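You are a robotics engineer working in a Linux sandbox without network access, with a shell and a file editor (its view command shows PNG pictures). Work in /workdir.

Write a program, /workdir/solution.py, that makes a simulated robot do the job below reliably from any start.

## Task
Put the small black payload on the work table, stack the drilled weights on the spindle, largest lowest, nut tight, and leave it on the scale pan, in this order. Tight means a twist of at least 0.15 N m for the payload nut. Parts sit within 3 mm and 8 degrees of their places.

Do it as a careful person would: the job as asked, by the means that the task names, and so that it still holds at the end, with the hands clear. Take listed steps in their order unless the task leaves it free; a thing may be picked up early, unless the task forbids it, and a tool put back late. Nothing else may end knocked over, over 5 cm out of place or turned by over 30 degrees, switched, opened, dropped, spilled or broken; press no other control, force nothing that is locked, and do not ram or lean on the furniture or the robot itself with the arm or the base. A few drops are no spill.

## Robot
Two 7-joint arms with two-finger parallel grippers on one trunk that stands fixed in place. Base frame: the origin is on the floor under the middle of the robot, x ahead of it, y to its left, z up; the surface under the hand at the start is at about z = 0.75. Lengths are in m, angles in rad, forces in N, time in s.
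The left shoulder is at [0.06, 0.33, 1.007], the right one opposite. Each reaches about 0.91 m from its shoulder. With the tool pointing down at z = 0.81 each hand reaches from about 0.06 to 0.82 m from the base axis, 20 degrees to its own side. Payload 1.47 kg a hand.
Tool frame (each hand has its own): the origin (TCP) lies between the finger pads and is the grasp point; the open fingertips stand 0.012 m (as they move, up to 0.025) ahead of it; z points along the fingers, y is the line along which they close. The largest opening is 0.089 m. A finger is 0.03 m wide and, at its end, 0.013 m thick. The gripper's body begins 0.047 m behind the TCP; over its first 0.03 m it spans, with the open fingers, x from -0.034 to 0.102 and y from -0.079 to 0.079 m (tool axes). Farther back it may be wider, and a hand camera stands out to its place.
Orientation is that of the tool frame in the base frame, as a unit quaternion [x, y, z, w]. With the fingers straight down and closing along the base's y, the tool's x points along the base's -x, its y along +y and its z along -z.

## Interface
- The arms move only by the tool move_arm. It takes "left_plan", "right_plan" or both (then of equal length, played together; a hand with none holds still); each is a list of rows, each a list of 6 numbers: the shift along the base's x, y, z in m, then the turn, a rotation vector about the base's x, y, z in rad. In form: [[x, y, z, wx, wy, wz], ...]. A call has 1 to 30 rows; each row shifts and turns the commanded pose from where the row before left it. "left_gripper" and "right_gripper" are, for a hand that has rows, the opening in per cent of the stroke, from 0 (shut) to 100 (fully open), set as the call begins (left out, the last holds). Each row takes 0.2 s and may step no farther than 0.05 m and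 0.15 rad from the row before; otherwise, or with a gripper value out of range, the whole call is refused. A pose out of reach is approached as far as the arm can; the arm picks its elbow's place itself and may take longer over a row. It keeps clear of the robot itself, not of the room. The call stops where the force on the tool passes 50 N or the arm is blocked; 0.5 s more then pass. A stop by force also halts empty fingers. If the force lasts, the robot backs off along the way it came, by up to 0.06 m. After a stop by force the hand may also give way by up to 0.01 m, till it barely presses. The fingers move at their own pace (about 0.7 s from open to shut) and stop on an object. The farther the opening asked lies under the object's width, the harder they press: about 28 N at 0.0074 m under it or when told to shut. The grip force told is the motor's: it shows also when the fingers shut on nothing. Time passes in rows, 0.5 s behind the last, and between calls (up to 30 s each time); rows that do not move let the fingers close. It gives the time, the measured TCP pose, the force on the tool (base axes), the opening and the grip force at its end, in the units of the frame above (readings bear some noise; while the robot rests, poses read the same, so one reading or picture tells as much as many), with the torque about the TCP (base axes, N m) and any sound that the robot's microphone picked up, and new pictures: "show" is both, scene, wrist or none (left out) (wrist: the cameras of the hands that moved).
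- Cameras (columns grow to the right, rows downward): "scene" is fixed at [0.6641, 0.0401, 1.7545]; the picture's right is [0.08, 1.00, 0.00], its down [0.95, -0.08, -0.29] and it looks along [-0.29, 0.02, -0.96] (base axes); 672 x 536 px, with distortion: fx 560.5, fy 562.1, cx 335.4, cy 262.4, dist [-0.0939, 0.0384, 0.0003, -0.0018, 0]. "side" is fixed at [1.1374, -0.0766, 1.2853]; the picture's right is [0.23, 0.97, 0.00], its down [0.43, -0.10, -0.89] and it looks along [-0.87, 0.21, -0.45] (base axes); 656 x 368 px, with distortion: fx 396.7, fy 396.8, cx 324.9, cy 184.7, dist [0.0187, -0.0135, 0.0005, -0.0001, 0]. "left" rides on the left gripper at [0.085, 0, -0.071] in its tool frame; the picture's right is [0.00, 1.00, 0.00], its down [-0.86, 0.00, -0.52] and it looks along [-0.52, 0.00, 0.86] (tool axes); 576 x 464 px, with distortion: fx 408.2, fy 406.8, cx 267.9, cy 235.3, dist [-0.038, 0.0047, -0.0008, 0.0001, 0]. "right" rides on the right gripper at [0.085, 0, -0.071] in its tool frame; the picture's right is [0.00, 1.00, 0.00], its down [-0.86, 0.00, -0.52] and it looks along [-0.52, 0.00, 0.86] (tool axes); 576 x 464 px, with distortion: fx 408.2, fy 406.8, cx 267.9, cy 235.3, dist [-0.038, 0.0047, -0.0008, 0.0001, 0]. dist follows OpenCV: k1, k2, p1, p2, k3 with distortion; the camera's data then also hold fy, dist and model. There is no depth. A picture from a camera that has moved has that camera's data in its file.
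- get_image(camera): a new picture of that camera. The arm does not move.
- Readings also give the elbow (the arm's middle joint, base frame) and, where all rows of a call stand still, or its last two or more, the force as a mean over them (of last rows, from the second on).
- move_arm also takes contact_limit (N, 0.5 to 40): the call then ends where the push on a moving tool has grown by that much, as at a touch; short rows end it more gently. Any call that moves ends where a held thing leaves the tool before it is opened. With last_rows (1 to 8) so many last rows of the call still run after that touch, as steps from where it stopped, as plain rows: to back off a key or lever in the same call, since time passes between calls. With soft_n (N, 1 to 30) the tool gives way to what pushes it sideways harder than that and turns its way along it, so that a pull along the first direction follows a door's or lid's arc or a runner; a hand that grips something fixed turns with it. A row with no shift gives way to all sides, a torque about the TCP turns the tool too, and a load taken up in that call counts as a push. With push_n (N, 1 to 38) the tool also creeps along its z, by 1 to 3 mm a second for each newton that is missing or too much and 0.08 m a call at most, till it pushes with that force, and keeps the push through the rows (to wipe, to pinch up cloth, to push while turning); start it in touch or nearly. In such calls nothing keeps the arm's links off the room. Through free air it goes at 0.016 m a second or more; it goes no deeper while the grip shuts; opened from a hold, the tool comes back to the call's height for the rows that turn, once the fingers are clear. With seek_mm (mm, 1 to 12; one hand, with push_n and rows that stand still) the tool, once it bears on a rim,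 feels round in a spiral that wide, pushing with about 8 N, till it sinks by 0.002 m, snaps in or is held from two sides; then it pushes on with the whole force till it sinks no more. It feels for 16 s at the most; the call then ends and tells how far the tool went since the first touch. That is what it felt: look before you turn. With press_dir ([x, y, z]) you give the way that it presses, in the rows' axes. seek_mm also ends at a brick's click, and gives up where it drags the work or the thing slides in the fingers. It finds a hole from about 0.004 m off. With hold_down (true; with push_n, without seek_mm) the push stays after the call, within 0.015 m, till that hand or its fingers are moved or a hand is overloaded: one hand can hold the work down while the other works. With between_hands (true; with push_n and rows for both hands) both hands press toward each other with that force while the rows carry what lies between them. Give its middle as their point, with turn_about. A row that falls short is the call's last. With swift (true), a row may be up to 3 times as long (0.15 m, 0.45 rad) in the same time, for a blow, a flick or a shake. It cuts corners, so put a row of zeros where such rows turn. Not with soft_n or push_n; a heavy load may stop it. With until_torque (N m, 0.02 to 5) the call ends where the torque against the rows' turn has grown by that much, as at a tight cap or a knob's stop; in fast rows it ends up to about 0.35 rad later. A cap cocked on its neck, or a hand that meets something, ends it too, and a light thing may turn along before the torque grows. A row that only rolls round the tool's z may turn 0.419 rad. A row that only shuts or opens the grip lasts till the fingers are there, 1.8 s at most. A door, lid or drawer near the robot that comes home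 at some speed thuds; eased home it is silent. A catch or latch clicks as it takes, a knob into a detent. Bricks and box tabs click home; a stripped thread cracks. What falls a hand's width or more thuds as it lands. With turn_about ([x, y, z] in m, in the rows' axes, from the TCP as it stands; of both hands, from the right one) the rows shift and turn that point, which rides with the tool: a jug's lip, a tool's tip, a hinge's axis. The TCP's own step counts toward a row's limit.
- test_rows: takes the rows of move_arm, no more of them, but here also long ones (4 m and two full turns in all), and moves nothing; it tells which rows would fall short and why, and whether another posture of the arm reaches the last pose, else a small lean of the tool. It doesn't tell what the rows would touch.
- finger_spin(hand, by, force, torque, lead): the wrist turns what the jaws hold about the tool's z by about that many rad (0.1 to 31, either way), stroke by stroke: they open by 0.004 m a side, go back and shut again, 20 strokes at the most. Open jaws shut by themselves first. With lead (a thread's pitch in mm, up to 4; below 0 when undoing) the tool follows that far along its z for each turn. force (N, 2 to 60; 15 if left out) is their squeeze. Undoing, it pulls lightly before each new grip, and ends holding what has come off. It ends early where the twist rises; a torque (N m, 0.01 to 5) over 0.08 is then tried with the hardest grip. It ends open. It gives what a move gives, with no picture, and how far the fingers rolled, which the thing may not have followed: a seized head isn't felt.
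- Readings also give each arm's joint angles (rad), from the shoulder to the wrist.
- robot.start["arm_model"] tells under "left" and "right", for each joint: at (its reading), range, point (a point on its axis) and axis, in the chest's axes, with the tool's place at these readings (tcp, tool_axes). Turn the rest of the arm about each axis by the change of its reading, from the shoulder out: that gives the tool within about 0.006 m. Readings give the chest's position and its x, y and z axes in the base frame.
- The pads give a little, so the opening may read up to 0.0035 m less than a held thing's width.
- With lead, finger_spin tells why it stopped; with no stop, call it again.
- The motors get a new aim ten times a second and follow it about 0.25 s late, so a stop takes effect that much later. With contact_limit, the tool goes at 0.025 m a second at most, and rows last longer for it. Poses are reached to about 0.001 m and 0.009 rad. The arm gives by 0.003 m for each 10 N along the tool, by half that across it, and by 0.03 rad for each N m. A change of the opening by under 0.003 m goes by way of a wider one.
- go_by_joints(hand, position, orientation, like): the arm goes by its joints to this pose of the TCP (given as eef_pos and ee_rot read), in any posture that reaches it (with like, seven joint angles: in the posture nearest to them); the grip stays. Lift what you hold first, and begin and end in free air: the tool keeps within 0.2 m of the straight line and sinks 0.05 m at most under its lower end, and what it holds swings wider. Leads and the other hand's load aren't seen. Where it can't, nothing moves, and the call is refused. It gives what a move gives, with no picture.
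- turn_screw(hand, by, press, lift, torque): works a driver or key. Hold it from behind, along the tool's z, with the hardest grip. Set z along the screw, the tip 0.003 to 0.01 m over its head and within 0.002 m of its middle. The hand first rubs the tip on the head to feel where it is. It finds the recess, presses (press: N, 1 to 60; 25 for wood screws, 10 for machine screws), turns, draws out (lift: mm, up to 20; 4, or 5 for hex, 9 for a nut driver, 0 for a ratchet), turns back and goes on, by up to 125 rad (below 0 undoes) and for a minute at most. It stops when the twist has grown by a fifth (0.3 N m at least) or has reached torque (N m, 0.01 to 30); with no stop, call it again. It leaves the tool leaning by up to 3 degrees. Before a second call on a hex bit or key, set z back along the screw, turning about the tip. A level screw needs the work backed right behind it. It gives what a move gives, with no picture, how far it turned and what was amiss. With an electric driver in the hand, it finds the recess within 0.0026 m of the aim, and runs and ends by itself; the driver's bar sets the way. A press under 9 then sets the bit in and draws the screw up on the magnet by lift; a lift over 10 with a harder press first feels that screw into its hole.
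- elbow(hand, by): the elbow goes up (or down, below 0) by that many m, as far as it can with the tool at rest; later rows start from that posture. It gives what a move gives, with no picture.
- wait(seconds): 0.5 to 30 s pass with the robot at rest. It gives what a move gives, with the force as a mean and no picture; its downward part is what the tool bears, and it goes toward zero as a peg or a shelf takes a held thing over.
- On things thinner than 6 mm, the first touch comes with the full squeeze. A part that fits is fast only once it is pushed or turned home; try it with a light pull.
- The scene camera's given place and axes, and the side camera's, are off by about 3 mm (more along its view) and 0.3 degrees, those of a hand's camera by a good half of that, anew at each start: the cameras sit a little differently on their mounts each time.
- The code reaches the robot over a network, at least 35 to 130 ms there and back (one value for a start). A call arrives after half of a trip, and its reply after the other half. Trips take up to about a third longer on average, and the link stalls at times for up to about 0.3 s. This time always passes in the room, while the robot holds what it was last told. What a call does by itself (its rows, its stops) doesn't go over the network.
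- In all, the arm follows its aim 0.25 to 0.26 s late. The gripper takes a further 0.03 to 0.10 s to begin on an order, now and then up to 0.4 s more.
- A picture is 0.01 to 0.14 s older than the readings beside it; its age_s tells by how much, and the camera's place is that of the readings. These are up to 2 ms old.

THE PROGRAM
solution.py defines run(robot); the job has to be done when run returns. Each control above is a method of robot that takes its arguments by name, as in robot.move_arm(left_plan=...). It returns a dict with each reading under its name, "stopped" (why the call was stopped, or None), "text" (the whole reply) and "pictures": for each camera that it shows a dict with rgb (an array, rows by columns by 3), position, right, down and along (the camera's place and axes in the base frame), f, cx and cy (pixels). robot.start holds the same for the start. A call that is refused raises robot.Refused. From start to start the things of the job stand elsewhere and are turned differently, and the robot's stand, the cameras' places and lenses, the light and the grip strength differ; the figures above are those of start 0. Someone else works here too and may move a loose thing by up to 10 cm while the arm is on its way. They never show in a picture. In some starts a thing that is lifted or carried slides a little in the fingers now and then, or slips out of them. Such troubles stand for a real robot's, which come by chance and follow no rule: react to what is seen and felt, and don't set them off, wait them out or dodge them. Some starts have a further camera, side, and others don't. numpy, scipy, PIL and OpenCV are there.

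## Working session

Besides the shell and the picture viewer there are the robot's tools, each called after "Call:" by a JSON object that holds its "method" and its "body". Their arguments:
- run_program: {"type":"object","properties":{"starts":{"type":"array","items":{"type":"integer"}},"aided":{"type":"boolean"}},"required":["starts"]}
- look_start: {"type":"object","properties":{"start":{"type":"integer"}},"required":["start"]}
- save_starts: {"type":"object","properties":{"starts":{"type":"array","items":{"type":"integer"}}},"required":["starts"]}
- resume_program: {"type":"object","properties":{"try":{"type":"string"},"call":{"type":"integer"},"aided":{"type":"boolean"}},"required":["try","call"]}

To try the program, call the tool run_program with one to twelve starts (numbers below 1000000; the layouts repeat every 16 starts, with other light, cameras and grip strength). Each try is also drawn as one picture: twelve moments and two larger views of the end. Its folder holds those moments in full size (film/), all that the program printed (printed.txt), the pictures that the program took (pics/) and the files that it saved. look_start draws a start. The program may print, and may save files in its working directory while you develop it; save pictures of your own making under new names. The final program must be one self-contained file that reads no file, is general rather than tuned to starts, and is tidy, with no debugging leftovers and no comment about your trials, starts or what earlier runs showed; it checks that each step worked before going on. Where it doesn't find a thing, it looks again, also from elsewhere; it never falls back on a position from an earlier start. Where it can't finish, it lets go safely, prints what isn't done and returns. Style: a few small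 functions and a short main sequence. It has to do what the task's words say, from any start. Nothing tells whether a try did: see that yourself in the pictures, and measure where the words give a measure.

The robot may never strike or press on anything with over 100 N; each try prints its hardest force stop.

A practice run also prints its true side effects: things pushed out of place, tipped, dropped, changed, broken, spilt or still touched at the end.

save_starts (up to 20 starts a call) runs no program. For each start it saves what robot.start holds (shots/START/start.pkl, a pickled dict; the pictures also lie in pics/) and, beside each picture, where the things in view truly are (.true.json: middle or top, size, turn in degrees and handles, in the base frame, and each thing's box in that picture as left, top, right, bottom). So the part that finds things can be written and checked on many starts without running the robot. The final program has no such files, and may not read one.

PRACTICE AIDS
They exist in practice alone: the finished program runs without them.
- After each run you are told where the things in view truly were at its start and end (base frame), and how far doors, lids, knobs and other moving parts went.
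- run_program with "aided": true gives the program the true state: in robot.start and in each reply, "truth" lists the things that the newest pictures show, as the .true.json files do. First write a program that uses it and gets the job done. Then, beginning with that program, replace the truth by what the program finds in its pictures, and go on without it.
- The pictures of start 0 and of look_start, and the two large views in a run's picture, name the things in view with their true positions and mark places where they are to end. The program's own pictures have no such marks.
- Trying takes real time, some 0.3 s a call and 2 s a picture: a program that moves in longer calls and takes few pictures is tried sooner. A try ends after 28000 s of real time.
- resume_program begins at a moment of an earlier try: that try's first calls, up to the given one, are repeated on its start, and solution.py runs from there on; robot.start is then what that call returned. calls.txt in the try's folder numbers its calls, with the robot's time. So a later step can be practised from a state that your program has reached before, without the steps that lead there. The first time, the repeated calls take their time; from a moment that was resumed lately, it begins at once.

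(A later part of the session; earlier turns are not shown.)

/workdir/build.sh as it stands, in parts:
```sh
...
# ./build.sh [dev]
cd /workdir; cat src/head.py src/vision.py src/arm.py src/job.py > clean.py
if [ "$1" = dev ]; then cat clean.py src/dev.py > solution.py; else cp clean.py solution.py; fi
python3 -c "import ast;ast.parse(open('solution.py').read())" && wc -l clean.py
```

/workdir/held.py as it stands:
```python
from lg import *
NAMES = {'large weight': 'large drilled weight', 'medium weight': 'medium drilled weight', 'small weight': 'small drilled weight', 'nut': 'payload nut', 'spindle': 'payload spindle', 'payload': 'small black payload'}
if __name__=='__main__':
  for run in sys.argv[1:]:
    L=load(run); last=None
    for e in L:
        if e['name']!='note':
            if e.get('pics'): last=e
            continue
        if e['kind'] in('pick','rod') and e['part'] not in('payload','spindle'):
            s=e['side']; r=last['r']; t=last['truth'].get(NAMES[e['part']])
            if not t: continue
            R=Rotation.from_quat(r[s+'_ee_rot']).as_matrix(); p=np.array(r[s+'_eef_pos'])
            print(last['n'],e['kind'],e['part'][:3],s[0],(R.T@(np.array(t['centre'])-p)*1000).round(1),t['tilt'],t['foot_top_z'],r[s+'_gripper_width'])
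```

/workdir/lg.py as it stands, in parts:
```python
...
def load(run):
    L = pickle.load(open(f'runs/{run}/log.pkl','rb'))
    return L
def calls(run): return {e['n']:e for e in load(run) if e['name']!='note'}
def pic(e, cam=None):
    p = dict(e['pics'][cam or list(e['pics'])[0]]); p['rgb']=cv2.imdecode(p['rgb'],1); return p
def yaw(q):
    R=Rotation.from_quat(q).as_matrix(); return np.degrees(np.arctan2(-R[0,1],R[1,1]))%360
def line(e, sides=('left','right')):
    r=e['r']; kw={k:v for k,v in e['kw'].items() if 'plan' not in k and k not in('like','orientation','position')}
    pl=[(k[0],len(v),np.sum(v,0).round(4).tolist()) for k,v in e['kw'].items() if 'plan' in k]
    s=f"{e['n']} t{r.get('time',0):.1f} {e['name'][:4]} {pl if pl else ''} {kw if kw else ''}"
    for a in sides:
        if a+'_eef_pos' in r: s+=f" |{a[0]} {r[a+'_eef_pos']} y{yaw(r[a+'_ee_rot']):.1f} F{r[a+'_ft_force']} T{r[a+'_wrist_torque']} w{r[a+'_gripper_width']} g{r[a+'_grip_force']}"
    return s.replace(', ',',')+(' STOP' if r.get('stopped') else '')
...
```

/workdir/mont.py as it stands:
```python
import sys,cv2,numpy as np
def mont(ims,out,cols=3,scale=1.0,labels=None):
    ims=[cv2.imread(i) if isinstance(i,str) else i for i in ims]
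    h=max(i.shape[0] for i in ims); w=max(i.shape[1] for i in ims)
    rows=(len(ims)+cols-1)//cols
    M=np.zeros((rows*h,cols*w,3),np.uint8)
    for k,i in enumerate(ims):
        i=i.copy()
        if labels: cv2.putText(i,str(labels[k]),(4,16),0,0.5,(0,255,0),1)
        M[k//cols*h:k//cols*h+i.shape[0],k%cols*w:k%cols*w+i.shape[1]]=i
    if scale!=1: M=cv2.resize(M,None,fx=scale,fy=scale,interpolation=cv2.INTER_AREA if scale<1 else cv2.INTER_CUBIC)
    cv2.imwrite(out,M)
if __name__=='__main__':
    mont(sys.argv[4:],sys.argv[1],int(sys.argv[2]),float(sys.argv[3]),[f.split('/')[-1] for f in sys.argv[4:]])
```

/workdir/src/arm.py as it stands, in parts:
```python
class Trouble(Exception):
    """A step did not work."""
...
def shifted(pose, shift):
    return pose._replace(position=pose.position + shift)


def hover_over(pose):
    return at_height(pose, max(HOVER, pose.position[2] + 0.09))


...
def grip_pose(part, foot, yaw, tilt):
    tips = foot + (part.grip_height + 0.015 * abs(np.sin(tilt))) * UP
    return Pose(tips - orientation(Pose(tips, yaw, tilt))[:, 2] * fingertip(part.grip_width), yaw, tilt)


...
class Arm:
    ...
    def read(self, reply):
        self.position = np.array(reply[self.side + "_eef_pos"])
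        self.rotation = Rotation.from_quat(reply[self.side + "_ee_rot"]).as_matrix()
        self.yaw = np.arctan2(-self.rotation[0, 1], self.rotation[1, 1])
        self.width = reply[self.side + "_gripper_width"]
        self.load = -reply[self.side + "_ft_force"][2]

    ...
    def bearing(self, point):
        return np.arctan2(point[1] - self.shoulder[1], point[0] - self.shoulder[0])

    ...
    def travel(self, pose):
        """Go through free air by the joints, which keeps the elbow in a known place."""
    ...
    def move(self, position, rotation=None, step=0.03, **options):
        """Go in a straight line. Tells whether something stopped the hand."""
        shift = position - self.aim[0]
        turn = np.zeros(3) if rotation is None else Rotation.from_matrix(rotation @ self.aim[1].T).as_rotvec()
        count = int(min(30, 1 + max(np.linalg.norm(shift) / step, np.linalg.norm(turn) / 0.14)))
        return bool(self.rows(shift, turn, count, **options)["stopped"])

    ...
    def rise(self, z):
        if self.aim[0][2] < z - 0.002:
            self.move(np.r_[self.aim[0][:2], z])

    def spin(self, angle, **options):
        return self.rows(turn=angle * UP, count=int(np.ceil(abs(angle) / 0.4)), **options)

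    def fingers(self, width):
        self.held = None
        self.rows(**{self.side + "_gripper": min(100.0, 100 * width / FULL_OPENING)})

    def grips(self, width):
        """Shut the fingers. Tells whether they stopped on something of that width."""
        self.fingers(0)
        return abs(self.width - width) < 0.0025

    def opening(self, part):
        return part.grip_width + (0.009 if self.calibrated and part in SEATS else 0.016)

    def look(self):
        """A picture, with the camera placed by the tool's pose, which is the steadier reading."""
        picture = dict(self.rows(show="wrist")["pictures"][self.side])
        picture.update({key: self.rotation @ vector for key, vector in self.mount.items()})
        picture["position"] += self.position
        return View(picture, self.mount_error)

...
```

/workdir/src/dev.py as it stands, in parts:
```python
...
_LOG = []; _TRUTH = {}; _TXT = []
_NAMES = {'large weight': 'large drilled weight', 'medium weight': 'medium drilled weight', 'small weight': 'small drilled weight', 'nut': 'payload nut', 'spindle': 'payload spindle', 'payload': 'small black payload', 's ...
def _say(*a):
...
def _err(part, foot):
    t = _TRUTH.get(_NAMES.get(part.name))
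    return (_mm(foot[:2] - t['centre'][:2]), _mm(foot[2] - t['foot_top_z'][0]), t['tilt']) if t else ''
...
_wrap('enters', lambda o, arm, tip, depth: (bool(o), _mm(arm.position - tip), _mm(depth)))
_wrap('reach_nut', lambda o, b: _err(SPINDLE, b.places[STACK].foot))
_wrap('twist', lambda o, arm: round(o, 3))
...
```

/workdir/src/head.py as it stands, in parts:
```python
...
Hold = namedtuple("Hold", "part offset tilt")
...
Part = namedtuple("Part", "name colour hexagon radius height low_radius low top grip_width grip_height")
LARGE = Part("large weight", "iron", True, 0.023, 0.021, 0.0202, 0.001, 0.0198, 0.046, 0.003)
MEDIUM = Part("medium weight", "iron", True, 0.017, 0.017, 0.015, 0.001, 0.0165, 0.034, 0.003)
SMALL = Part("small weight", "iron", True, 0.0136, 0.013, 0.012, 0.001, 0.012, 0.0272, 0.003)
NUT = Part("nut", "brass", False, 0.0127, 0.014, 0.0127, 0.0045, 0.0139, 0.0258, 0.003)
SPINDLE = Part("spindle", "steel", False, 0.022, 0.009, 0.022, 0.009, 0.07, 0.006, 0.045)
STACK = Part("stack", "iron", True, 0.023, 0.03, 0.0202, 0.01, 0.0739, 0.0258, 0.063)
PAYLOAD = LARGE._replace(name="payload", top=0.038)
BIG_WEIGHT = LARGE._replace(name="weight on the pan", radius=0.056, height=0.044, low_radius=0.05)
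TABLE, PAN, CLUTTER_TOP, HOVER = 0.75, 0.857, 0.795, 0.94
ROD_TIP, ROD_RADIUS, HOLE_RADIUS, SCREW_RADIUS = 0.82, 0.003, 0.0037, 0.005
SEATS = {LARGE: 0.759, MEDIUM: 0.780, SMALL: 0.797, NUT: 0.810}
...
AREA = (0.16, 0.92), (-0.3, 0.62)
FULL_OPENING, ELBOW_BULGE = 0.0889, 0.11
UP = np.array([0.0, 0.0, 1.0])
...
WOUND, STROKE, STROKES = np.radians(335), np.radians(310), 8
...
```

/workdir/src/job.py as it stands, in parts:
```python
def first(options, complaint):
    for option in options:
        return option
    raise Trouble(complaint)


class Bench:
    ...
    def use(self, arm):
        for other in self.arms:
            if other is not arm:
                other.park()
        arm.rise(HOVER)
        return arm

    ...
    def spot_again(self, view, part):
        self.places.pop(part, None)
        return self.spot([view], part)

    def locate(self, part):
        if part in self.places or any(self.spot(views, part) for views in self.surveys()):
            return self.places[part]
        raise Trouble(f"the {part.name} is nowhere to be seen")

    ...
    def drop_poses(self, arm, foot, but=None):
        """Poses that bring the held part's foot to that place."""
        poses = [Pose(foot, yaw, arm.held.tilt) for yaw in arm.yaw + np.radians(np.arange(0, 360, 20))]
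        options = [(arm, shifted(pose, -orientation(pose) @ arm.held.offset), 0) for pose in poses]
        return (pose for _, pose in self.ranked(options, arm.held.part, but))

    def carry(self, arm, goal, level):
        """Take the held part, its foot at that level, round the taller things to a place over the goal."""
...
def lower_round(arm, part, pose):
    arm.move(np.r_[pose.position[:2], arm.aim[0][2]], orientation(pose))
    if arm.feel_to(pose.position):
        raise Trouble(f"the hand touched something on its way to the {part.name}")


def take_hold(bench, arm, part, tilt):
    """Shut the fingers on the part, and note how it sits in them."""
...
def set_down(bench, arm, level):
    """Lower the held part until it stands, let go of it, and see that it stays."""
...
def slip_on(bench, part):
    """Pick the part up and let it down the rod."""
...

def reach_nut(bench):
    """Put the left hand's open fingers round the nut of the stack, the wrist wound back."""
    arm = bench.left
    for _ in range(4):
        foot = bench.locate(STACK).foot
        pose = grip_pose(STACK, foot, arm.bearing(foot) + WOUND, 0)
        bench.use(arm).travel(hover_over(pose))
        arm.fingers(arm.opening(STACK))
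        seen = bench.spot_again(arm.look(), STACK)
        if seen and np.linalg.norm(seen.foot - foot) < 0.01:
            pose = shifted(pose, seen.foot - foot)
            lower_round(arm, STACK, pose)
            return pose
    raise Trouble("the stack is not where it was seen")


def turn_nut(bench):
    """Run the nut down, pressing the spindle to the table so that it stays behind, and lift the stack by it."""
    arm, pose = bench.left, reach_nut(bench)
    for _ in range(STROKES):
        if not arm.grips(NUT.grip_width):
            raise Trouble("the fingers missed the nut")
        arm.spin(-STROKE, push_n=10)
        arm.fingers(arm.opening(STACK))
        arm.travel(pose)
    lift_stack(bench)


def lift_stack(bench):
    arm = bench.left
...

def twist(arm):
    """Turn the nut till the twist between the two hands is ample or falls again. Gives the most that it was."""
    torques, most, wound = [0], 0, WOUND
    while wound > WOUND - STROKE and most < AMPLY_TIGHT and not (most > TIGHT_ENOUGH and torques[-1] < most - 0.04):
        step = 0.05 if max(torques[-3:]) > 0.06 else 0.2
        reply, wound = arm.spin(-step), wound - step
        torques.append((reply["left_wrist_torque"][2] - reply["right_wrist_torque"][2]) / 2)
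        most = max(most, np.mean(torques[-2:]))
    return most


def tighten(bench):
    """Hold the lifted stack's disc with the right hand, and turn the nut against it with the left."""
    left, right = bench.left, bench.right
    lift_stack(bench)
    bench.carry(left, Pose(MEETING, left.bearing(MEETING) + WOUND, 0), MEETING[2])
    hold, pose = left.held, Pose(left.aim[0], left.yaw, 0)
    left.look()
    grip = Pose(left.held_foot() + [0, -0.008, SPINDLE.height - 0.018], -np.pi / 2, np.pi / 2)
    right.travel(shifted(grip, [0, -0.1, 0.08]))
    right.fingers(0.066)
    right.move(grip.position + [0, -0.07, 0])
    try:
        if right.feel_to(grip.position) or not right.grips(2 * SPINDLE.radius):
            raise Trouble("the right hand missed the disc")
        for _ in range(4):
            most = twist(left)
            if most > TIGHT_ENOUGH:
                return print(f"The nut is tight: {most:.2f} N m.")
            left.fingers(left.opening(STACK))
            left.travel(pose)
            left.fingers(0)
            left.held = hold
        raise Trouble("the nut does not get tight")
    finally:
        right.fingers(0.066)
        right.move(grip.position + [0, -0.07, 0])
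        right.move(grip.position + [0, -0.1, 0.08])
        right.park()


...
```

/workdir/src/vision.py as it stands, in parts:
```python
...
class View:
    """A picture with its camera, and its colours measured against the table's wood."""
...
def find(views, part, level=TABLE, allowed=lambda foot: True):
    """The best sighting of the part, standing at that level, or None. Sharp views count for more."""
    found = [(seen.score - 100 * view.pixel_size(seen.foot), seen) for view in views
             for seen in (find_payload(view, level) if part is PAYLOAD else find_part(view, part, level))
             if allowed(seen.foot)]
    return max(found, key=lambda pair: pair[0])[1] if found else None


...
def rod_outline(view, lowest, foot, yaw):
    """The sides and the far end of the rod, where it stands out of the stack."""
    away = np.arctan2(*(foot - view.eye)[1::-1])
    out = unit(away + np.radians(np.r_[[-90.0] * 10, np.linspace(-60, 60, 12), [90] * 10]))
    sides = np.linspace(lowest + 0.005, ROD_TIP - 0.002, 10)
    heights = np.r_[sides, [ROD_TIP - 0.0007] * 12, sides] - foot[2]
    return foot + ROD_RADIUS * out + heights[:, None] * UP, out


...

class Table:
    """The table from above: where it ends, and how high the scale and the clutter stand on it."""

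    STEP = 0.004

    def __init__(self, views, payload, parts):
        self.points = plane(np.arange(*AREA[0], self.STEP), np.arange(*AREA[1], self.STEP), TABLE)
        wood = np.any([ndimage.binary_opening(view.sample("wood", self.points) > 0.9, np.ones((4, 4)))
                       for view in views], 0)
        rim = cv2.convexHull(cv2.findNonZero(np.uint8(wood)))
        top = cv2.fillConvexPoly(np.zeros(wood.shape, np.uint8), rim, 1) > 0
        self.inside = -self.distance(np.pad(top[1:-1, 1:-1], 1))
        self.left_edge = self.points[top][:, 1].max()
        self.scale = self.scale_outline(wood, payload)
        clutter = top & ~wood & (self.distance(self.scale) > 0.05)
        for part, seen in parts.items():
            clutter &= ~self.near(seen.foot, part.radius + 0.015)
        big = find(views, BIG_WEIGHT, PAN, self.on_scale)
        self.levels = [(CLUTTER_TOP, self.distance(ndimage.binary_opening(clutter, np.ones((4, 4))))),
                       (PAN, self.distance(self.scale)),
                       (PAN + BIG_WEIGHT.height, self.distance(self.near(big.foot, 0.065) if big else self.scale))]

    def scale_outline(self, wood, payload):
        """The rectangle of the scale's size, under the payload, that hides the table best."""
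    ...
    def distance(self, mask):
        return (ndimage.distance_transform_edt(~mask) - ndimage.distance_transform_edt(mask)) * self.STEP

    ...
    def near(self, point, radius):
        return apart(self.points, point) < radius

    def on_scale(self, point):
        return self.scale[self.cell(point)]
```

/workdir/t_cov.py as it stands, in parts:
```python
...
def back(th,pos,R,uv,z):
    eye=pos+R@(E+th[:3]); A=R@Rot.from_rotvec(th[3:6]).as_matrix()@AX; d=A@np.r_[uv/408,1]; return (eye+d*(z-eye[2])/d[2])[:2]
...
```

```bash
cd /workdir; cat runs/016_start10/trace.txt | cut -c1-200; cat runs/016_start3/trace.txt | cut -c1-170 | head -60
```

```text
12 t22 look_around ({spi: ([0.37,0.134],0.93),lar: ([0.445,0.006],0.85),med: ([0.596,-0.011],0.77),sma: ([0.692,0.139],0.6),nut: ([0.366,-0.014],0.97),pay: ([0.592,0.22],0.74)},edge,(0.492))
15 t40 approach (pay,l,([0.593,0.221,0.883]),yaw,188,tilt,0,room,35.8,([3.5,-1.5],0.0,0))
18 t51 take_hold (pay,[0.5,0.8,26.1],([3.5,-1.5],0.0,0))
25 t64 put_on_table [0.737 0.261 0.938]
25 t64 clear_pan 
28 t70 approach (spi,l,([0.366,0.135,0.82 ]),yaw,40,tilt,0,room,20.0,([-2.6,0.3],0.0,0))
31 t82 take_hold (spi,[-1.3,0.4,70.4],([-2.6,0.3],0.0,0))
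37 t91 put_on_table [0.358 0.09  0.942]
48 t107 calibrate (left,[-1.6,1.1,-0.3,-3.7,-1.8,-4.0],([0.0,0.0],))
61 t127 calibrate (right,[-1.7,-0.4,-3.7,-0.1,1.6,-1.7],([-0.1,0.1],))
68 t143 approach (lar,r,([ 0.448,-0.002, 0.778]),yaw,113,tilt,-8,room,12.0,([0.4,-0.2],0.0,0))
72 t156 take_hold (lar,[-4.1,0.1,29.4],([0.3,-0.2],0.0,0))
77 t166 sight_rod (([-0.3,-0.2],),hex,[0.0,0.0],slid,[0.2,-0.1,1.0],([-0.4,0.1],2.2,3))
80 t174 enters (True,[-0.5,0.3,-59.2],61.0)
82 t176 slip_on 
85 t185 approach (med,r,([ 0.594,-0.009, 0.777]),yaw,81,tilt,0,room,28.0,([-0.8,-0.7],0.0,0))
89 t196 take_hold (med,[1.4,0.0,27.0],([-0.4,-0.7],0.0,0))
90 t198 slip_on TROUBLE the medium weight slipped out of the fingers
92 t200 free_hands 
124 t263 approach TROUBLE the medium weight is nowhere to be seen
124 t263 slip_on TROUBLE the medium weight is nowhere to be seen
125 t277 free_hands 
158 t340 approach TROUBLE the medium weight is nowhere to be seen
158 t340 slip_on TROUBLE the medium weight is nowhere to be seen
159 t356 free_hands 
192 t417 approach TROUBLE the medium weight is nowhere to be seen
192 t417 slip_on TROUBLE the medium weight is nowhere to be seen
193 t431 free_hands 
226 t489 approach TROUBLE the medium weight is nowhere to be seen
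226 t489 slip_on TROUBLE the medium weight is nowhere to be seen
227 t499 free_hands 
cpu 138
12 t21 look_around ({spi: ([0.377,-0.006],0.98),lar: ([0.289,0.19],0.92),med: ([0.536,0.042],0.87),sma: ([0.682,0.057],0.82),nut: ([0.67,-0.082],0.89),pay: ([0.51,0.267],
15 t40 approach (pay,l,([0.512,0.266,0.883]),yaw,189,tilt,0,room,16.5,([0.4,-0.5],0.0,0))
18 t50 take_hold (pay,[-0.0,-0.0,26.1],([0.4,-0.5],0.0,0))
  ! 20 go_by_joints stopped (left hand): the held thing left the tool; the commanded pose is now the measured one [(heard,thud)]
20 t54 put_on_table TROUBLE the payload slipped out of the fingers
20 t54 clear_pan TROUBLE the payload slipped out of the fingers
22 t56 free_hands 
33 t74 clear_pan 
44 t91 calibrate (left,[-0.9,-1.1,2.1,0.3,1.8,-1.5],([0.2,0.1],))
57 t114 calibrate (right,[0.4,-2.9,1.2,-1.2,0.9,-1.9],([0.6,0.3],))
61 t120 approach (lar,r,([0.283,0.195,0.776]),yaw,339,tilt,0,room,8.0,([-0.6,0.4],0.0,0))
65 t132 take_hold (lar,[-7.3,-0.4,24.3],([0.2,-0.6],0.0,0))
  ! 66 move_arm stopped in row 4 (right hand): the held thing left the tool; the commanded pose is now the measured one []
66 t134 slip_on TROUBLE the large weight slipped out of the fingers
68 t136 free_hands 
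82 t161 approach (lar,r,([0.284,0.201,0.778]),yaw,32,tilt,-8,room,8.0,([-0.0,-0.3],0.0,0))
86 t174 take_hold (lar,[1.1,-0.1,27.5],([0.2,0.3],0.0,0))
  ! 87 move_arm stopped in row 4 (right hand): the held thing left the tool; the commanded pose is now the measured one []
87 t176 slip_on TROUBLE the large weight slipped out of the fingers
89 t178 free_hands 
103 t202 approach (lar,r,([0.284,0.201,0.778]),yaw,33,tilt,-8,room,8.0,([0.2,0.5],0.0,0))
107 t215 take_hold (lar,[1.2,-0.0,28.8],([0.8,-0.0],0.0,0))
112 t222 sight_rod (([0.2,-0.3],),hex,[0.0,0.0],slid,[0.1,0.1,0.8],([0.4,-1.1],1.8,2))
115 t231 enters (True,[-0.2,-1.0,-59.7],61.0)
117 t234 slip_on 
120 t242 approach (med,r,([0.539,0.042,0.777]),yaw,108,tilt,0,room,16.5,([0.5,-0.7],0.0,0))
124 t254 take_hold (med,[-0.7,-0.0,30.1],([0.9,-0.9],0.0,0))
129 t260 sight_rod (([0.3,-1.1],),hex,[-0.4,0.2],slid,[-0.0,0.0,-0.0],([0.6,-1.3],-0.2,0))
132 t267 enters (True,[0.9,0.1,-37.8],40.0)
134 t270 slip_on 
138 t277 approach (sma,l,([0.684,0.056,0.778]),yaw,166,tilt,0,room,81.6,([-0.2,0.1],0.0,0))
142 t288 take_hold (sma,[-0.2,0.4,28.7],([-0.2,-0.1],0.0,0))
147 t296 sight_rod (([0.3,-0.5],),hex,[0.1,0.4],slid,[0.0,-0.4,0.2],([-0.0,-0.6],0.9,3))
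150 t303 enters (True,[-0.1,-0.1,-22.4],23.0)
152 t306 slip_on 
156 t313 approach (nut,r,([ 0.672,-0.08 , 0.778]),yaw,100,tilt,0,room,8.0,([0.5,0.2],0.0,0))
160 t324 take_hold (nut,[-0.5,0.0,26.7],([-0.4,0.3],0.0,1))
165 t331 sight_rod (([0.3,-1.2],),hex,[-0.4,-0.1],slid,[0.0,-0.2,0.6],([-0.4,0.5],-0.6,1))
167 t336 enters (True,[-0.2,-0.0,-4.5],10.0)
169 t338 slip_on 
175 t354 reach_nut ([0.5,-0.5],0.0,0)
208 t461 take_hold (sta,[-0.4,-0.8,88.5],([0.5,-0.5],0.0,0))
209 t462 turn_nut 
227 t486 twist 0.225
231 t493 tighten 
237 t503 leave_on_pan TROUBLE the stack does not stand where it was put
238 t505 free_hands 
260 t542 reach_nut TROUBLE a place is out of the left arms reach
260 t542 leave_on_pan TROUBLE a place is out of the left arms reach
261 t546 free_hands 
261 t546 reach_nut TROUBLE a place is out of the left arms reach
261 t546 leave_on_pan TROUBLE a place is out of the left arms reach
262 t546 free_hands 
262 t546 reach_nut TROUBLE a place is out of the left arms reach
262 t546 leave_on_pan TROUBLE a place is out of the left arms reach
263 t548 free_hands 
263 t548 reach_nut TROUBLE a place is out of the left arms reach
263 t548 leave_on_pan TROUBLE a place is out of the left arms reach
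264 t549 free_hands 
cpu 55
```

```bash
cd /workdir; python3 drops.py $(ls runs | grep -E "^01[5-6]") 2>&1 | cut -c1-260; cat > /tmp/a.py <<'E'
import sys; sys.path.insert(0,'/workdir')
from lg import *
from mont import mont
run='016_start10'
C=calls(run)
for n in range(86,93): print(line(C[n],('right',)))
ims=[];lab=[]
for n in range(88,125):
    if C[n].get('pics'):
        t=C[n]['truth'].get('medium drilled weight')
        if len(ims)<6: ims.append(pic(C[n])['rgb'][...,::-1]); lab.append(n); print(n,t)
mont(ims,'viz/a.png',3,0.7,lab)
E
python3 /tmp/a.py
```

```text
015_start2 139 medium weight l tilt 0 go_by_joints dt 4.0 picked [0.718 0.063 0.779] prev [0.718 0.063 0.878] at [ 0.72  -0.012  0.879] -> ([0.628, -0.017, 0.758], 0) [] True
016_start10 90 medium weight r tilt 0 move_arm dt 1.6 picked [ 0.594 -0.008  0.777] prev [ 0.594 -0.008  0.777] at [ 0.595 -0.012  0.878] -> ([0.602, -0.014, 0.766], 83) [] False
016_start2 58 large weight r tilt 8 move_arm dt 2.1 picked [ 0.451 -0.007  0.779] prev [ 0.451 -0.007  0.779] at [ 0.45  -0.007  0.879] -> ([0.447, -0.024, 0.76], 0) [] True
016_start3 20 payload l tilt 0 go_by_joints dt 3.6 picked [0.512 0.266 0.883] prev [0.512 0.265 0.902] at [0.672 0.26  0.902] -> ([0.653, 0.26, 0.768], 0) ['heard'] True
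016_start3 66 large weight r tilt 0 move_arm dt 2.3 picked [0.282 0.194 0.774] prev [0.282 0.194 0.774] at [0.282 0.193 0.872] -> ([0.287, 0.203, 0.76], 0) [] True
016_start3 87 large weight r tilt -8 move_arm dt 2.1 picked [0.285 0.2   0.777] prev [0.285 0.2   0.777] at [0.284 0.2   0.875] -> ([0.287, 0.202, 0.76], 0) [] True
86 t187.1 move [('r',1,[0.0007,-0.0001,0.0,-0.0,0.0,0.0114])]  |r [0.5951,-0.009,0.9403] y81.2 F[-0.4,0.9,0.1] T[0.01,0.01,-0.01] w0.0436 g0.1
87 t194.2 move [('r',30,[0.0,0.0,-0.1626,0.0,0.0,0.0])] {'contact_limit': 5} |r [0.5939,-0.0082,0.7769] y81.2 F[-0.4,0.2,0.9] T[0.01,-0.05,-0.01] w0.0436 g0.1
88 t195.2 move [('r',1,[0.0,0.0,0.0,0.0,0.0,0.0])] {'right_gripper': 0.0} |r [0.5939,-0.0083,0.7771] y81.2 F[0.3,-0.1,-0.3] T[0.0,0.02,0.03] w0.034 g28.3
89 t196.0 move [('r',1,[0.0,0.0,0.0,0.0,0.0,0.0])] {'show': 'wrist'} |r [0.5939,-0.0083,0.777] y81.2 F[0.1,-0.2,0.4] T[0.03,0.02,0.02] w0.034 g27.8
90 t197.6 move [('r',4,[0.0,0.0,0.0996,0.0,0.0,0.0])]  |r [0.5951,-0.012,0.8775] y81.2 F[-0.6,-0.2,-0.2] T[-0.03,-0.01,-0.03] w0.0 g3.6
91 t198.5 move [('r',1,[0.0,0.0,0.0,0.0,0.0,0.0])] {'right_gripper': 10.12373453318335} |r [0.5952,-0.0119,0.8776] y81.2 F[-0.4,0.4,-0.5] T[0.01,-0.03,0.04] w0.0081 g0.0
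92 t199.8 move [('r',3,[0.0,0.0,0.063,0.0,0.0,0.0])]  |r [0.5943,-0.0103,0.9395] y81.2 F[0.4,-0.1,0.7] T[0.02,-0.01,0.01] w0.0081 g0.0
89 {'name': 'medium drilled weight', 'centre': [0.594, -0.009, 0.759], 'size': [0.04, 0.034, 0.017], 'yaw': 21.0, 'tilt': 0, 'foot_top_z': [0.75, 0.767]}
94 {'name': 'medium drilled weight', 'centre': [0.602, -0.014, 0.766], 'size': [0.04, 0.034, 0.017], 'yaw': 51.0, 'tilt': 83, 'foot_top_z': [0.74, 0.793]}
96 {'name': 'medium drilled weight', 'centre': [0.602, -0.014, 0.766], 'size': [0.04, 0.034, 0.017], 'yaw': 51.0, 'tilt': 83, 'foot_top_z': [0.74, 0.793]}
99 {'name': 'medium drilled weight', 'centre': [0.602, -0.014, 0.766], 'size': [0.04, 0.034, 0.017], 'yaw': 51.0, 'tilt': 83, 'foot_top_z': [0.74, 0.793]}
101 {'name': 'medium drilled weight', 'centre': [0.602, -0.014, 0.766], 'size': [0.04, 0.034, 0.017], 'yaw': 51.0, 'tilt': 83, 'foot_top_z': [0.74, 0.793]}
102 {'name': 'medium drilled weight', 'centre': [0.602, -0.014, 0.766], 'size': [0.04, 0.034, 0.017], 'yaw': 51.0, 'tilt': 83, 'foot_top_z': [0.74, 0.793]}
```

View /workdir/viz/a.png

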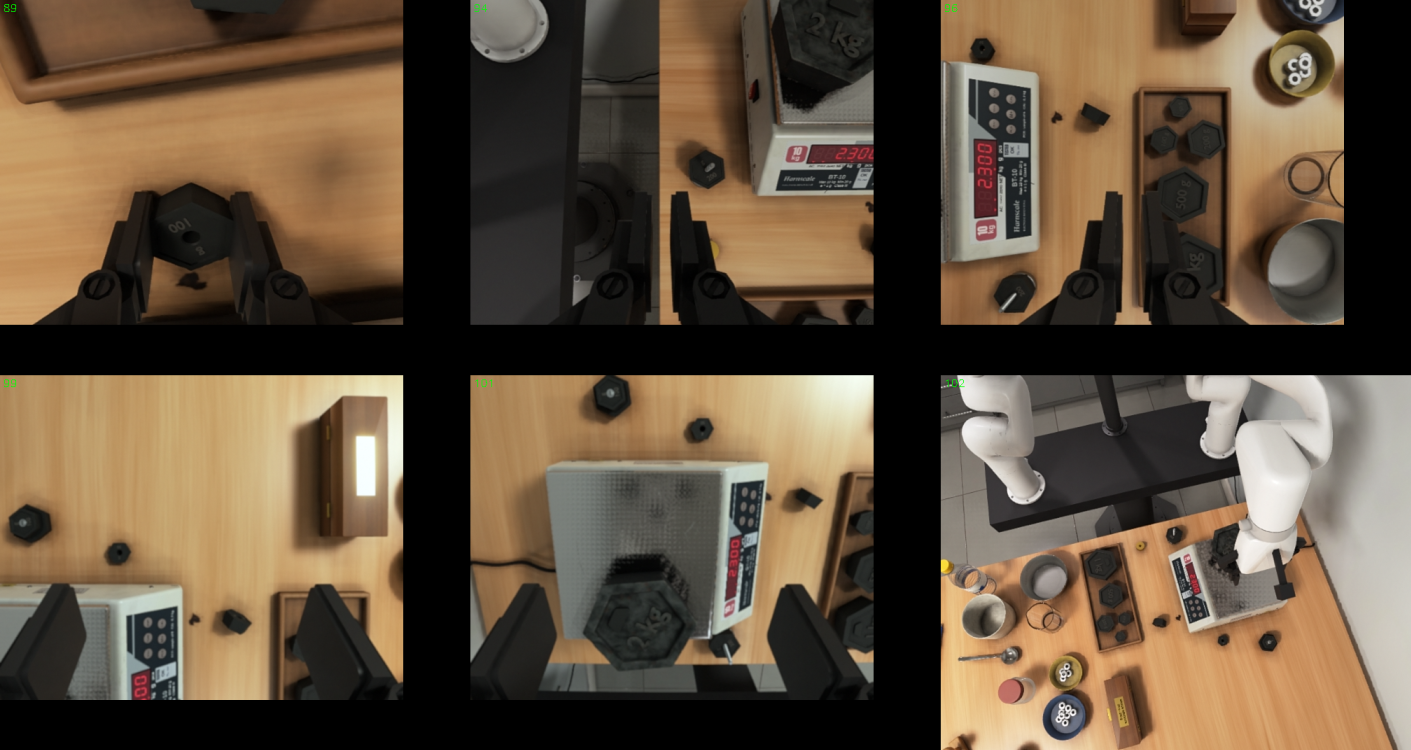

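```bash
cd /workdir; cat > /tmp/a.py <<'E'
import sys; sys.path.insert(0,'/workdir')
from lg import *
for run in ('015_start0','015_start2','016_start5','016_start4'):
    C=calls(run); ns=[n for n in C if 'push_n' in C[n]['kw']]
    print(run)
    for n in sorted(set(ns[:3]+[m+2 for m in ns[:3]]+[ns[0]-1]+ns[-1:]+[ns[-1]+2])):
        r=C[n]['r']; print(n,C[n]['name'][:4],'push' if 'push_n' in C[n]['kw'] else '    ',round(r['time']),r['left_eef_pos'],r['left_joint angles'],r['left_elbow'],r['left_wrist_torque'][2],r['left_ft_force'][2])
E
python3 /tmp/a.py; grep -n "def turn_nut" -A22 src_v1/job.py
```

```text
015_start0
218 move      347 [0.2523, 0.0235, 0.8383] [0.974, -0.14, 0.038, 2.608, 0.007, 0.67, 2.62] [0.0664, 0.319, 1.3055] -0.01 0.1
219 move push 350 [0.2526, 0.0227, 0.8367] [1.204, -0.134, -0.197, 2.606, -0.037, 0.668, -2.15] [0.0736, 0.3217, 1.3049] 0.0 8.9
221 move      355 [0.2532, 0.0232, 0.8329] [0.846, -0.124, 0.166, 2.609, 0.033, 0.654, 2.594] [0.0634, 0.3137, 1.3058] 0.02 -0.4
229 move push 364 [0.2538, 0.0208, 0.8371] [1.1, -0.131, -0.091, 2.604, -0.017, 0.658, -2.171] [0.071, 0.3203, 1.3031] 0.02 9.7
231 move      369 [0.2522, 0.0222, 0.8324] [0.663, -0.127, 0.356, 2.608, 0.072, 0.654, 2.571] [0.0559, 0.3089, 1.3022] 0.03 -0.3
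239 move push 378 [0.254, 0.0205, 0.8364] [0.941, -0.124, 0.07, 2.599, 0.019, 0.663, -2.192] [0.065, 0.3166, 1.304] -0.01 9.0
241 move      383 [0.2539, 0.0213, 0.8318] [0.543, -0.127, 0.473, 2.602, 0.099, 0.653, 2.541] [0.0585, 0.3059, 1.3021] -0.02 -0.3
286 move push 452 [0.2598, 0.0114, 0.8369] [0.452, -0.108, 0.562, 2.562, 0.099, 0.67, 1.356] [0.0596, 0.2993, 1.3033] -0.01 -0.6
288 move      454 [0.2596, 0.0112, 0.8367] [0.36, -0.117, 0.66, 2.562, 0.112, 0.668, 2.532] [0.0553, 0.296, 1.3021] 0.03 -0.5
015_start2
314 move      478 [0.5813, -0.0494, 0.8385] [0.66, 0.726, -0.04, 1.375, 0.026, 1.042, 2.609] [0.2491, 0.1873, 1.1907] 0.0 0.7
315 move push 481 [0.5821, -0.0505, 0.8371] [0.127, 0.885, 0.766, 1.344, -0.63, 1.154, -1.847] [0.305, 0.2619, 1.1589] 0.04 10.5
317 move      486 [0.5811, -0.0495, 0.83] [0.714, 0.735, -0.117, 1.391, 0.089, 1.014, 2.569] [0.241, 0.1814, 1.1878] -0.03 -1.0
324 move push 494 [0.5836, -0.0512, 0.8358] [0.157, 0.874, 0.714, 1.333, -0.581, 1.143, -1.881] [0.3035, 0.2561, 1.164] 0.05 9.3
326 move      499 [0.583, -0.0501, 0.8277] [0.747, 0.756, -0.168, 1.367, 0.134, 1.033, 2.548] [0.2442, 0.1732, 1.183] 0.04 -0.9
334 move push 509 [0.5847, -0.0525, 0.8368] [0.187, 0.864, 0.674, 1.323, -0.552, 1.14, -1.894] [0.301, 0.2532, 1.165] 0.03 9.0
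336 move      513 [0.5836, -0.0518, 0.83] [0.792, 0.761, -0.229, 1.361, 0.182, 1.037, 2.525] [0.2383, 0.1692, 1.1832] 0.0 -0.8
375 move push 582 [0.5955, -0.0574, 0.836] [0.271, 0.871, 0.56, 1.255, -0.463, 1.136, -1.951] [0.2963, 0.2372, 1.1588] 0.01 9.5
377 move      587 [0.5941, -0.0557, 0.8283] [0.838, 0.822, -0.319, 1.278, 0.262, 1.084, 2.489] [0.2393, 0.1556, 1.1708] -0.01 -0.1
016_start5
150 move      302 [0.4415, -0.1495, 0.8372] [0.913, 0.613, -0.017, 1.569, 0.009, 0.958, 2.695] [0.1916, 0.1632, 1.2174] 0.02 0.3
151 move push 306 [0.4434, -0.1514, 0.8353] [0.243, 0.848, 0.906, 1.524, -0.716, 1.119, -2.299] [0.2874, 0.2314, 1.1751] 0.04 7.9
153 go_b      314 [0.4416, -0.1502, 0.8386] [0.918, 0.613, -0.023, 1.564, 0.017, 0.963, 2.693] [0.1888, 0.1638, 1.2177] 0.0 -0.5
155 move push 318 [0.4439, -0.1495, 0.8355] [0.241, 0.843, 0.902, 1.529, -0.712, 1.117, -2.304] [0.2818, 0.2305, 1.1772] 0.04 9.3
157 go_b      326 [0.4415, -0.15, 0.838] [0.934, 0.616, -0.044, 1.56, 0.031, 0.967, 2.686] [0.1878, 0.1596, 1.2163] -0.02 -1.4
170 move push 346 [0.3929, -0.1581, 0.8353] [0.234, 0.789, 0.949, 1.656, -0.712, 1.068, -2.279] [0.2739, 0.2336, 1.1906] 0.06 9.2
172 go_b      354 [0.3918, -0.1558, 0.8375] [0.977, 0.532, -0.009, 1.698, 0.014, 0.911, 2.693] [0.1694, 0.1721, 1.2335] 0.0 0.8
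205 move push 437 [0.348, -0.1358, 0.8352] [0.229, 0.613, 0.908, 1.869, -0.597, 0.948, -2.311] [0.2436, 0.2483, 1.2284] 0.05 8.2
207 go_b      445 [0.3459, -0.134, 0.838] [1.033, 0.4, -0.016, 1.904, 0.01, 0.836, 2.7] [0.1455, 0.1893, 1.2545] -0.01 0.7
016_start4
157 move      312 [0.2807, -0.0013, 0.8373] [0.89, -0.024, 0.094, 2.485, 0.002, 0.679, 2.712] [0.0847, 0.2925, 1.3013] -0.03 1.1
158 move push 316 [0.2819, -0.0019, 0.8361] [0.833, -0.017, 0.148, 2.48, 0.003, 0.675, -2.707] [0.0871, 0.2883, 1.3028] 0.01 11.2
160 go_b      324 [0.2809, -0.0013, 0.8377] [0.7, -0.024, 0.283, 2.482, 0.01, 0.682, 2.7] [0.0865, 0.2928, 1.3044] 0.01 0.0
162 move push 329 [0.2817, -0.0023, 0.8365] [0.686, -0.017, 0.297, 2.48, 0.005, 0.677, -2.709] [0.0818, 0.2893, 1.3018] 0.02 8.5
164 go_b      338 [0.2815, -0.0014, 0.8373] [0.581, -0.023, 0.401, 2.48, 0.016, 0.682, 2.693] [0.0841, 0.2891, 1.3027] -0.04 0.7
166 move push 343 [0.2815, -0.0022, 0.8362] [0.592, -0.019, 0.391, 2.482, 0.01, 0.674, -2.71] [0.0828, 0.288, 1.3033] 0.0 8.3
168 go_b      351 [0.2816, -0.0014, 0.8375] [0.501, -0.024, 0.482, 2.48, 0.014, 0.681, 2.693] [0.085, 0.2889, 1.3022] 0.03 -0.4
186 move push 409 [0.2828, -0.0033, 0.8375] [0.576, -0.021, 0.407, 2.48, 0.012, 0.672, -2.712] [0.0835, 0.2895, 1.3017] 0.14 11.9
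188 go_b      418 [0.2812, -0.001, 0.8375] [0.483, -0.028, 0.499, 2.484, 0.019, 0.679, 2.693] [0.0817, 0.2916, 1.3021] 0.01 0.1
```

```bash
cd /workdir; cat > /tmp/a.py <<'E'
import sys; sys.path.insert(0,'/workdir')
from lg import *
from held import NAMES
import glob,os
rows={}
for run in sorted(os.path.basename(p) for p in glob.glob('runs/016_*')):
    last=None
    for e in load(run):
        if e['name']!='note':
            if e.get('pics'): last=e
            continue
        if e['kind']!='rod': continue
        T=last['truth']; y=np.radians(yaw(last['r'][e['side']+'_ee_rot'])); R=np.array([[np.cos(y),np.sin(y)],[-np.sin(y),np.cos(y)]])
        if NAMES[e['part']] not in T or 'payload spindle' not in T: continue
        er=R@(e['rod'][:2]-T['payload spindle']['centre'][:2])*1000; eh=R@(e['foot'][:2]-T[NAMES[e['part']]]['centre'][:2])*1000
        hx=R@(e['hexagon'][:2]-T['payload spindle']['centre'][:2])*1000
        rows.setdefault(e['part'],[]).append(np.r_[er,eh,er-eh,hx,(e['foot'][2]-T[NAMES[e['part']]]['foot_top_z'][0])*1000])
for p,r in rows.items():
    r=np.array(r); print(p,len(r),'rod,hole,diff,hex,z mean',r.mean(0).round(2),'sd',r.std(0).round(2))
print(np.array(rows['nut']).round(1))
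E
python3 /tmp/a.py
```

```text
large weight 10 rod,hole,diff,hex,z mean [ 0.05  0.16  0.2   0.12 -0.15  0.04  0.05  0.16  0.81] sd [0.23 0.32 0.48 0.59 0.34 0.63 0.23 0.32 0.83]
medium weight 9 rod,hole,diff,hex,z mean [-0.47  0.07 -0.58  0.01  0.1   0.06  0.1   0.14  0.19] sd [0.49 0.34 0.47 0.55 0.45 0.32 0.7  0.25 0.98]
small weight 10 rod,hole,diff,hex,z mean [-0.36 -0.    0.59  0.11 -0.95 -0.11  0.4   0.05  0.12] sd [0.26 0.27 0.89 0.56 0.89 0.62 0.57 0.41 0.33]
nut 14 rod,hole,diff,hex,z mean [-0.4  -0.01  0.58  0.06 -0.98 -0.06  0.41 -0.02 -0.16] sd [0.43 0.25 0.4  0.4  0.62 0.54 0.68 0.31 0.28]
[[-0.3 -0.1  0.3 -0.1 -0.6  0.1  0.5  0.1 -0.4]
 [ 0.6 -0.1  0.  -0.5  0.5  0.3  0.6 -0.1 -0.1]
 [-0.4 -0.   0.6  0.3 -1.  -0.3  0.7  0.  -0.3]
 [-0.6 -0.3  0.6  0.8 -1.2 -1.1  0.7 -0.2 -0.2]
 [ 0.1 -0.2  1.1  0.5 -1.  -0.7  1.2 -0.2  0.3]
 [-1.3 -0.1  0.5  0.3 -1.8 -0.4 -1.2 -0.4 -0.6]
 [-0.2 -0.1  0.7 -0.1 -0.9 -0.   0.4 -0.6 -0.2]
 [-0.7  0.4  0.8  0.1 -1.5  0.3 -0.2  0.4  0.1]
 [-0.4  0.4  1.6 -0.1 -2.   0.6 -0.   0.3 -0. ]
 [-0.7  0.5  0.8 -0.4 -1.5  0.9 -0.3  0.4 -0.7]
 [-0.3 -0.2  0.5  0.2 -0.8 -0.4  1.3 -0.2  0.2]
 [-0.1 -0.1  0.1 -0.7 -0.2  0.6  1.4 -0.2 -0.3]
 [-0.5  0.1  0.5  0.4 -1.  -0.3  0.4  0.2 -0.2]
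 [-1.  -0.2  0.   0.3 -1.  -0.5  0.1  0.3  0.2]]
```

```bash
cd /workdir; cat > /tmp/a.py <<'E'
import sys; sys.path.insert(0,'/workdir')
from lg import *
from held import NAMES
import glob,os,re
for run in sorted(os.path.basename(p) for p in glob.glob('runs/016_*')):
    L=load(run); C={e['n']:e for e in L if e['name']!='note'}; out=[]
    picks=[e for e in L if e['name']=='note' and e['kind']=='pick']
    for e in picks:
        side=e['side']; nm=NAMES.get(e['part'],'payload nut') if e['part']!='stack' else 'payload nut'; n0=e['n']; z0=C[n0]['r'][side+'_eef_pos'][2]
        # release call
        n=n0+1
        while n in C and not (C[n]['kw'].get(side+'_gripper',0)>0) and C[n]['r'][side+'_gripper_width']>.004: n+=1
        if n not in C: continue
        if C[n]['r'][side+'_gripper_width']<.004: out.append(f"{e['part'][:3]}:SLIP"); continue
        dz=C[n-1]['r'][side+'_eef_pos'][2]-z0
        nominal={'payload':-.107,'spindle':0,'large weight':.009,'medium weight':.03,'small weight':.047,'nut':.0665,'stack':.107}[e['part']]
        out.append(f"{e['part'][:3]}:{(dz-nominal)*1000:.1f}({C[n]['r']['time']-C[n0]['r']['time']:.0f}s)")
    print(run,' '.join(out))
E
python3 /tmp/a.py
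```

```text
016_start1 pay:-0.1(13s) spi:-0.3(7s) lar:0.3(14s) med:0.4(14s) sma:0.6(16s) nut:-0.3(14s) sta:0.2(37s)
016_start10 pay:0.0(11s) spi:-0.2(7s) lar:2.8(19s) med:SLIP
016_start11 pay:-0.1(11s) spi:-0.3(14s) lar:0.4(14s) med:0.2(14s) sma:0.5(14s) nut:-0.1(12s) sta:1.2(37s)
016_start2 pay:0.2(11s) lar:SLIP lar:0.5(15s) med:0.8(15s) sma:-0.1(21s) nut:-0.1(27s)
016_start3 pay:SLIP lar:SLIP lar:SLIP lar:2.1(16s) med:2.2(14s) sma:0.8(16s) nut:-0.4(13s) sta:0.4(41s)
016_start4 pay:0.1(11s) lar:0.6(16s) med:0.6(14s) sma:0.1(14s) nut:-0.2(14s) sta:0.7(42s)
016_start5 pay:0.0(11s) spi:-0.2(15s) lar:0.4(16s) med:0.4(14s) sma:0.7(15s) nut:-0.3(28s)
016_start6 pay:-0.1(11s) spi:2.3(9s) lar:3.5(20s) med:2.5(17s) sma:0.3(13s) nut:1.4(18s) sta:0.6(34s)
016_start7 pay:-0.1(11s) lar:0.3(14s) med:0.6(19s) sma:0.4(15s) nut:0.0(11s) sta:0.6(35s)
016_start8 pay:-0.1(15s) lar:0.6(20s) med:0.4(21s) sma:0.6(14s) nut:0.1(13s) sta:0.1(38s)
```

```bash
cd /workdir; cp -r src src_v2; python3 - <<'E'
import re
def sub(f,a,b,n=1):
    s=open(f).read(); assert s.count(a)>=1,(f,a); assert n==0 or s.count(a)==n,(f,a,s.count(a)); open(f,'w').write(s.replace(a,b))
H,V,A,J='src/head.py','src/vision.py','src/arm.py','src/job.py'
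sub(H,'0.015, 0.001, 0.0165,','0.015, 0.001, 0.016,')
sub(H,'0.012, 0.001, 0.012, 0.0272','0.012, 0.001, 0.0123, 0.0272')
sub(H,'0.0045, 0.0139,','0.0045, 0.0144,')
sub(H,'''STACK = Part("stack", "iron", True, 0.023, 0.03, 0.0202, 0.01, 0.0739, 0.0258, 0.063)
''','''STACK = Part("stack", "iron", True, 0.023, 0.03, 0.0202, 0.01, 0.074, 0.0258, 0.063)
BOLTED = Part("bolted stack", "brass", False, 0.0127, 0.074, 0.0127, 0.0645, 0.074, 0.0258, 0.063)
''')
sub(V,'[ROD_TIP - 0.0007] * 12','[ROD_TIP - 0.0017] * 12')
sub(V,'''        rim = cv2.convexHull(cv2.findNonZero(np.uint8(wood)))
        top = cv2.fillConvexPoly(np.zeros(wood.shape, np.uint8), rim, 1) > 0
        self.inside = -self.distance(np.pad(top[1:-1, 1:-1], 1))
        self.left_edge = self.points[top][:, 1].max()
        self.scale = self.scale_outline(wood, payload)
        clutter = top & ~wood & (self.distance(self.scale) > 0.05)
        for part, seen in parts.items():
            clutter &= ~self.near(seen.foot, part.radius + 0.015)
''','''        top = convex(wood)
        self.left_edge = self.points[top][:, 1].max()
        self.scale = self.scale_outline(wood, payload)
        own = np.any([self.near(seen.foot, part.radius + 0.015) for part, seen in parts.items()], 0)
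        clutter = top & ~wood & ~own & (self.distance(self.scale) > 0.05)
        self.inside = np.minimum(-self.distance(np.pad(top[1:-1, 1:-1], 1)),
                                 WORK_MARGIN - self.distance(convex(own | self.scale)))
''')
sub(V,'''class Table:
    """The table from above: where it ends, and how high the scale and the clutter stand on it."""
''','''def convex(mask):
    rim = cv2.convexHull(cv2.findNonZero(np.uint8(mask)))
    return cv2.fillConvexPoly(np.zeros(mask.shape, np.uint8), rim, 1) > 0


class Table:
    """The table from above: the work area round the job's things, and how high the scale and clutter stand."""
''')
sub(H,'FULL_OPENING, ELBOW_BULGE = 0.0889, 0.11','FULL_OPENING, ELBOW_BULGE, WORK_MARGIN = 0.0889, 0.11, 0.12')
s=open(J).read()
a=s.index('def reach_nut(bench):'); b=s.index('def twist(arm):')
s=s[:a]+'''def reach_nut(bench, stack):
    """Put the left hand's open fingers round the nut of the stack, the wrist wound back."""
    arm = bench.left
    for _ in range(4):
        foot = bench.locate(stack).foot
        pose = grip_pose(stack, foot, arm.bearing(foot) + WOUND, 0)
        bench.use(arm).travel(hover_over(pose))
        arm.fingers(arm.opening(stack))
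        seen = bench.spot_again(arm.look(), stack)
        if seen and np.linalg.norm(seen.foot - foot) < 0.01:
            pose = shifted(pose, seen.foot - foot)
            lower_round(arm, stack, pose)
            return pose
    raise Trouble("the stack is not where it was seen")


def turn_nut(bench):
    """Run the nut down, pressing the spindle to the table so that it stays behind."""
    arm, pose = bench.left, reach_nut(bench, STACK)
    for _ in range(STROKES):
        if not arm.grips(NUT.grip_width):
            raise Trouble("the fingers missed the nut")
        arm.spin(-STROKE, push_n=10)
        arm.fingers(arm.opening(STACK))
        arm.move(pose.position)
        arm.spin(STROKE)
        arm.travel(pose)
    bench.places[BOLTED] = bench.places.pop(STACK)


def lift_stack(bench):
    """Take the stack up by its nut, unless the left hand has it already."""
    arm = bench.left
    if not arm.held:
        reach_nut(bench, BOLTED)
        take_hold(bench, arm, BOLTED, 0)
        arm.held = arm.held._replace(offset=arm.held.offset * [0, 0, 1])
        arm.rise(arm.position[2] + 0.02)
        if arm.load < 2.5:
            arm.held = Hold(NUT, arm.held.offset - (SEATS[NUT] - TABLE) * UP, 0)
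            raise Trouble("the nut has not caught the thread")


'''+s[b:]
open(J,'w').write(s)
sub(J,'''    left, right = bench.left, bench.right
    lift_stack(bench)
''','''    left, right = bench.left, bench.right
    if NUT in bench.places:
        slip_on(bench, NUT)
        turn_nut(bench)
    lift_stack(bench)
''')
sub(J,'''            left.fingers(left.opening(STACK))
            left.travel(pose)
            left.fingers(0)
''','''            left.fingers(left.opening(BOLTED))
            left.spin((pose.yaw - left.yaw) % (2 * np.pi))
            left.travel(pose)
            left.fingers(0)
''')
sub(J,'''    lift_stack(bench)
    bench.carry(arm, first(bench.drop_poses(arm, bench.pan_spot), "no way to reach the pan"), PAN + 0.06)
    set_down(bench, arm, PAN)
''','''    if arm.held or not bench.table.on_scale(bench.locate(BOLTED).foot):
        lift_stack(bench)
        bench.carry(arm, first(bench.drop_poses(arm, bench.pan_spot), "no way to reach the pan"), PAN + 0.06)
        set_down(bench, arm, PAN)
''')
sub(J,'''    left.look()
''','')
sub('src/dev.py',"'stack': 'payload spindle'}","'stack': 'payload spindle', 'bolted stack': 'payload spindle'}")
sub('src/dev.py',"lambda o, b: _err(SPINDLE, b.places[STACK].foot))","lambda o, b, st: _err(SPINDLE, b.places[st].foot))")
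E
./build.sh dev
cat > /tmp/a.py <<'E'
import sys; sys.path.insert(0,'/workdir')
from lg import *
import clean as S, re
for s in (1,3,7,8,11,4,6):
    run=f'016_start{s}'
    t=open(f'runs/{run}/trace.txt').read()
    n=int(re.search(r'(\d+) t\d+ leave_on_pan',t).group(1)); n0=int(re.search(r'(\d+) t\d+ reach_nut',t).group(1))
    C=calls(run)
    v=S.View(pic(C[n])); tr=C[n]['truth']['payload nut']
    seen=S.find([v],S.BOLTED,S.PAN); print(s,seen and ((seen.foot[:2]-tr['centre'][:2])*1000,round(seen.score,2),round(seen.misfit*1000,2)),S.find([v],S.BOLTED,S.TABLE), tr['foot_top_z'])
    m=max(k for k in C if k<=n0 and C[k].get('pics')); v=S.View(pic(C[m])); tr=C[m]['truth']['payload nut']
    seen=S.find([v],S.BOLTED); print('   table',seen and ((seen.foot[:2]-tr['centre'][:2])*1000,round(seen.score,2),round(seen.misfit*1000,2)), tr['foot_top_z'])
E
python3 /tmp/a.py
```

```text
892 clean.py
1 None None [0.917, 0.931]
   table None [0.816, 0.83]
3 None None [0.917, 0.931]
   table None [0.816, 0.83]
7 (array([-1.3635, -1.9242]), np.float64(0.63), np.float64(-0.56)) None [0.917, 0.931]
   table (array([ 0.1083, -5.5712]), np.float64(0.78), np.float64(0.4)) [0.816, 0.83]
8 (array([ 0.3685, -2.1239]), np.float64(0.6), np.float64(-1.01)) None [0.917, 0.931]
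   table (array([ 1.876 , -4.1802]), np.float64(0.69), np.float64(-0.22)) [0.816, 0.83]
11 None None [0.917, 0.931]
   table (array([-0.1359, -5.206 ]), np.float64(0.69), np.float64(-0.04)) [0.816, 0.83]
4 (array([-1.3921, -1.696 ]), np.float64(0.61), np.float64(-0.88)) None [0.917, 0.931]
   table (array([-0.1069, -4.6812]), np.float64(0.71), np.float64(-0.2)) [0.816, 0.83]
6 None None [0.917, 0.931]
   table None [0.816, 0.83]
```

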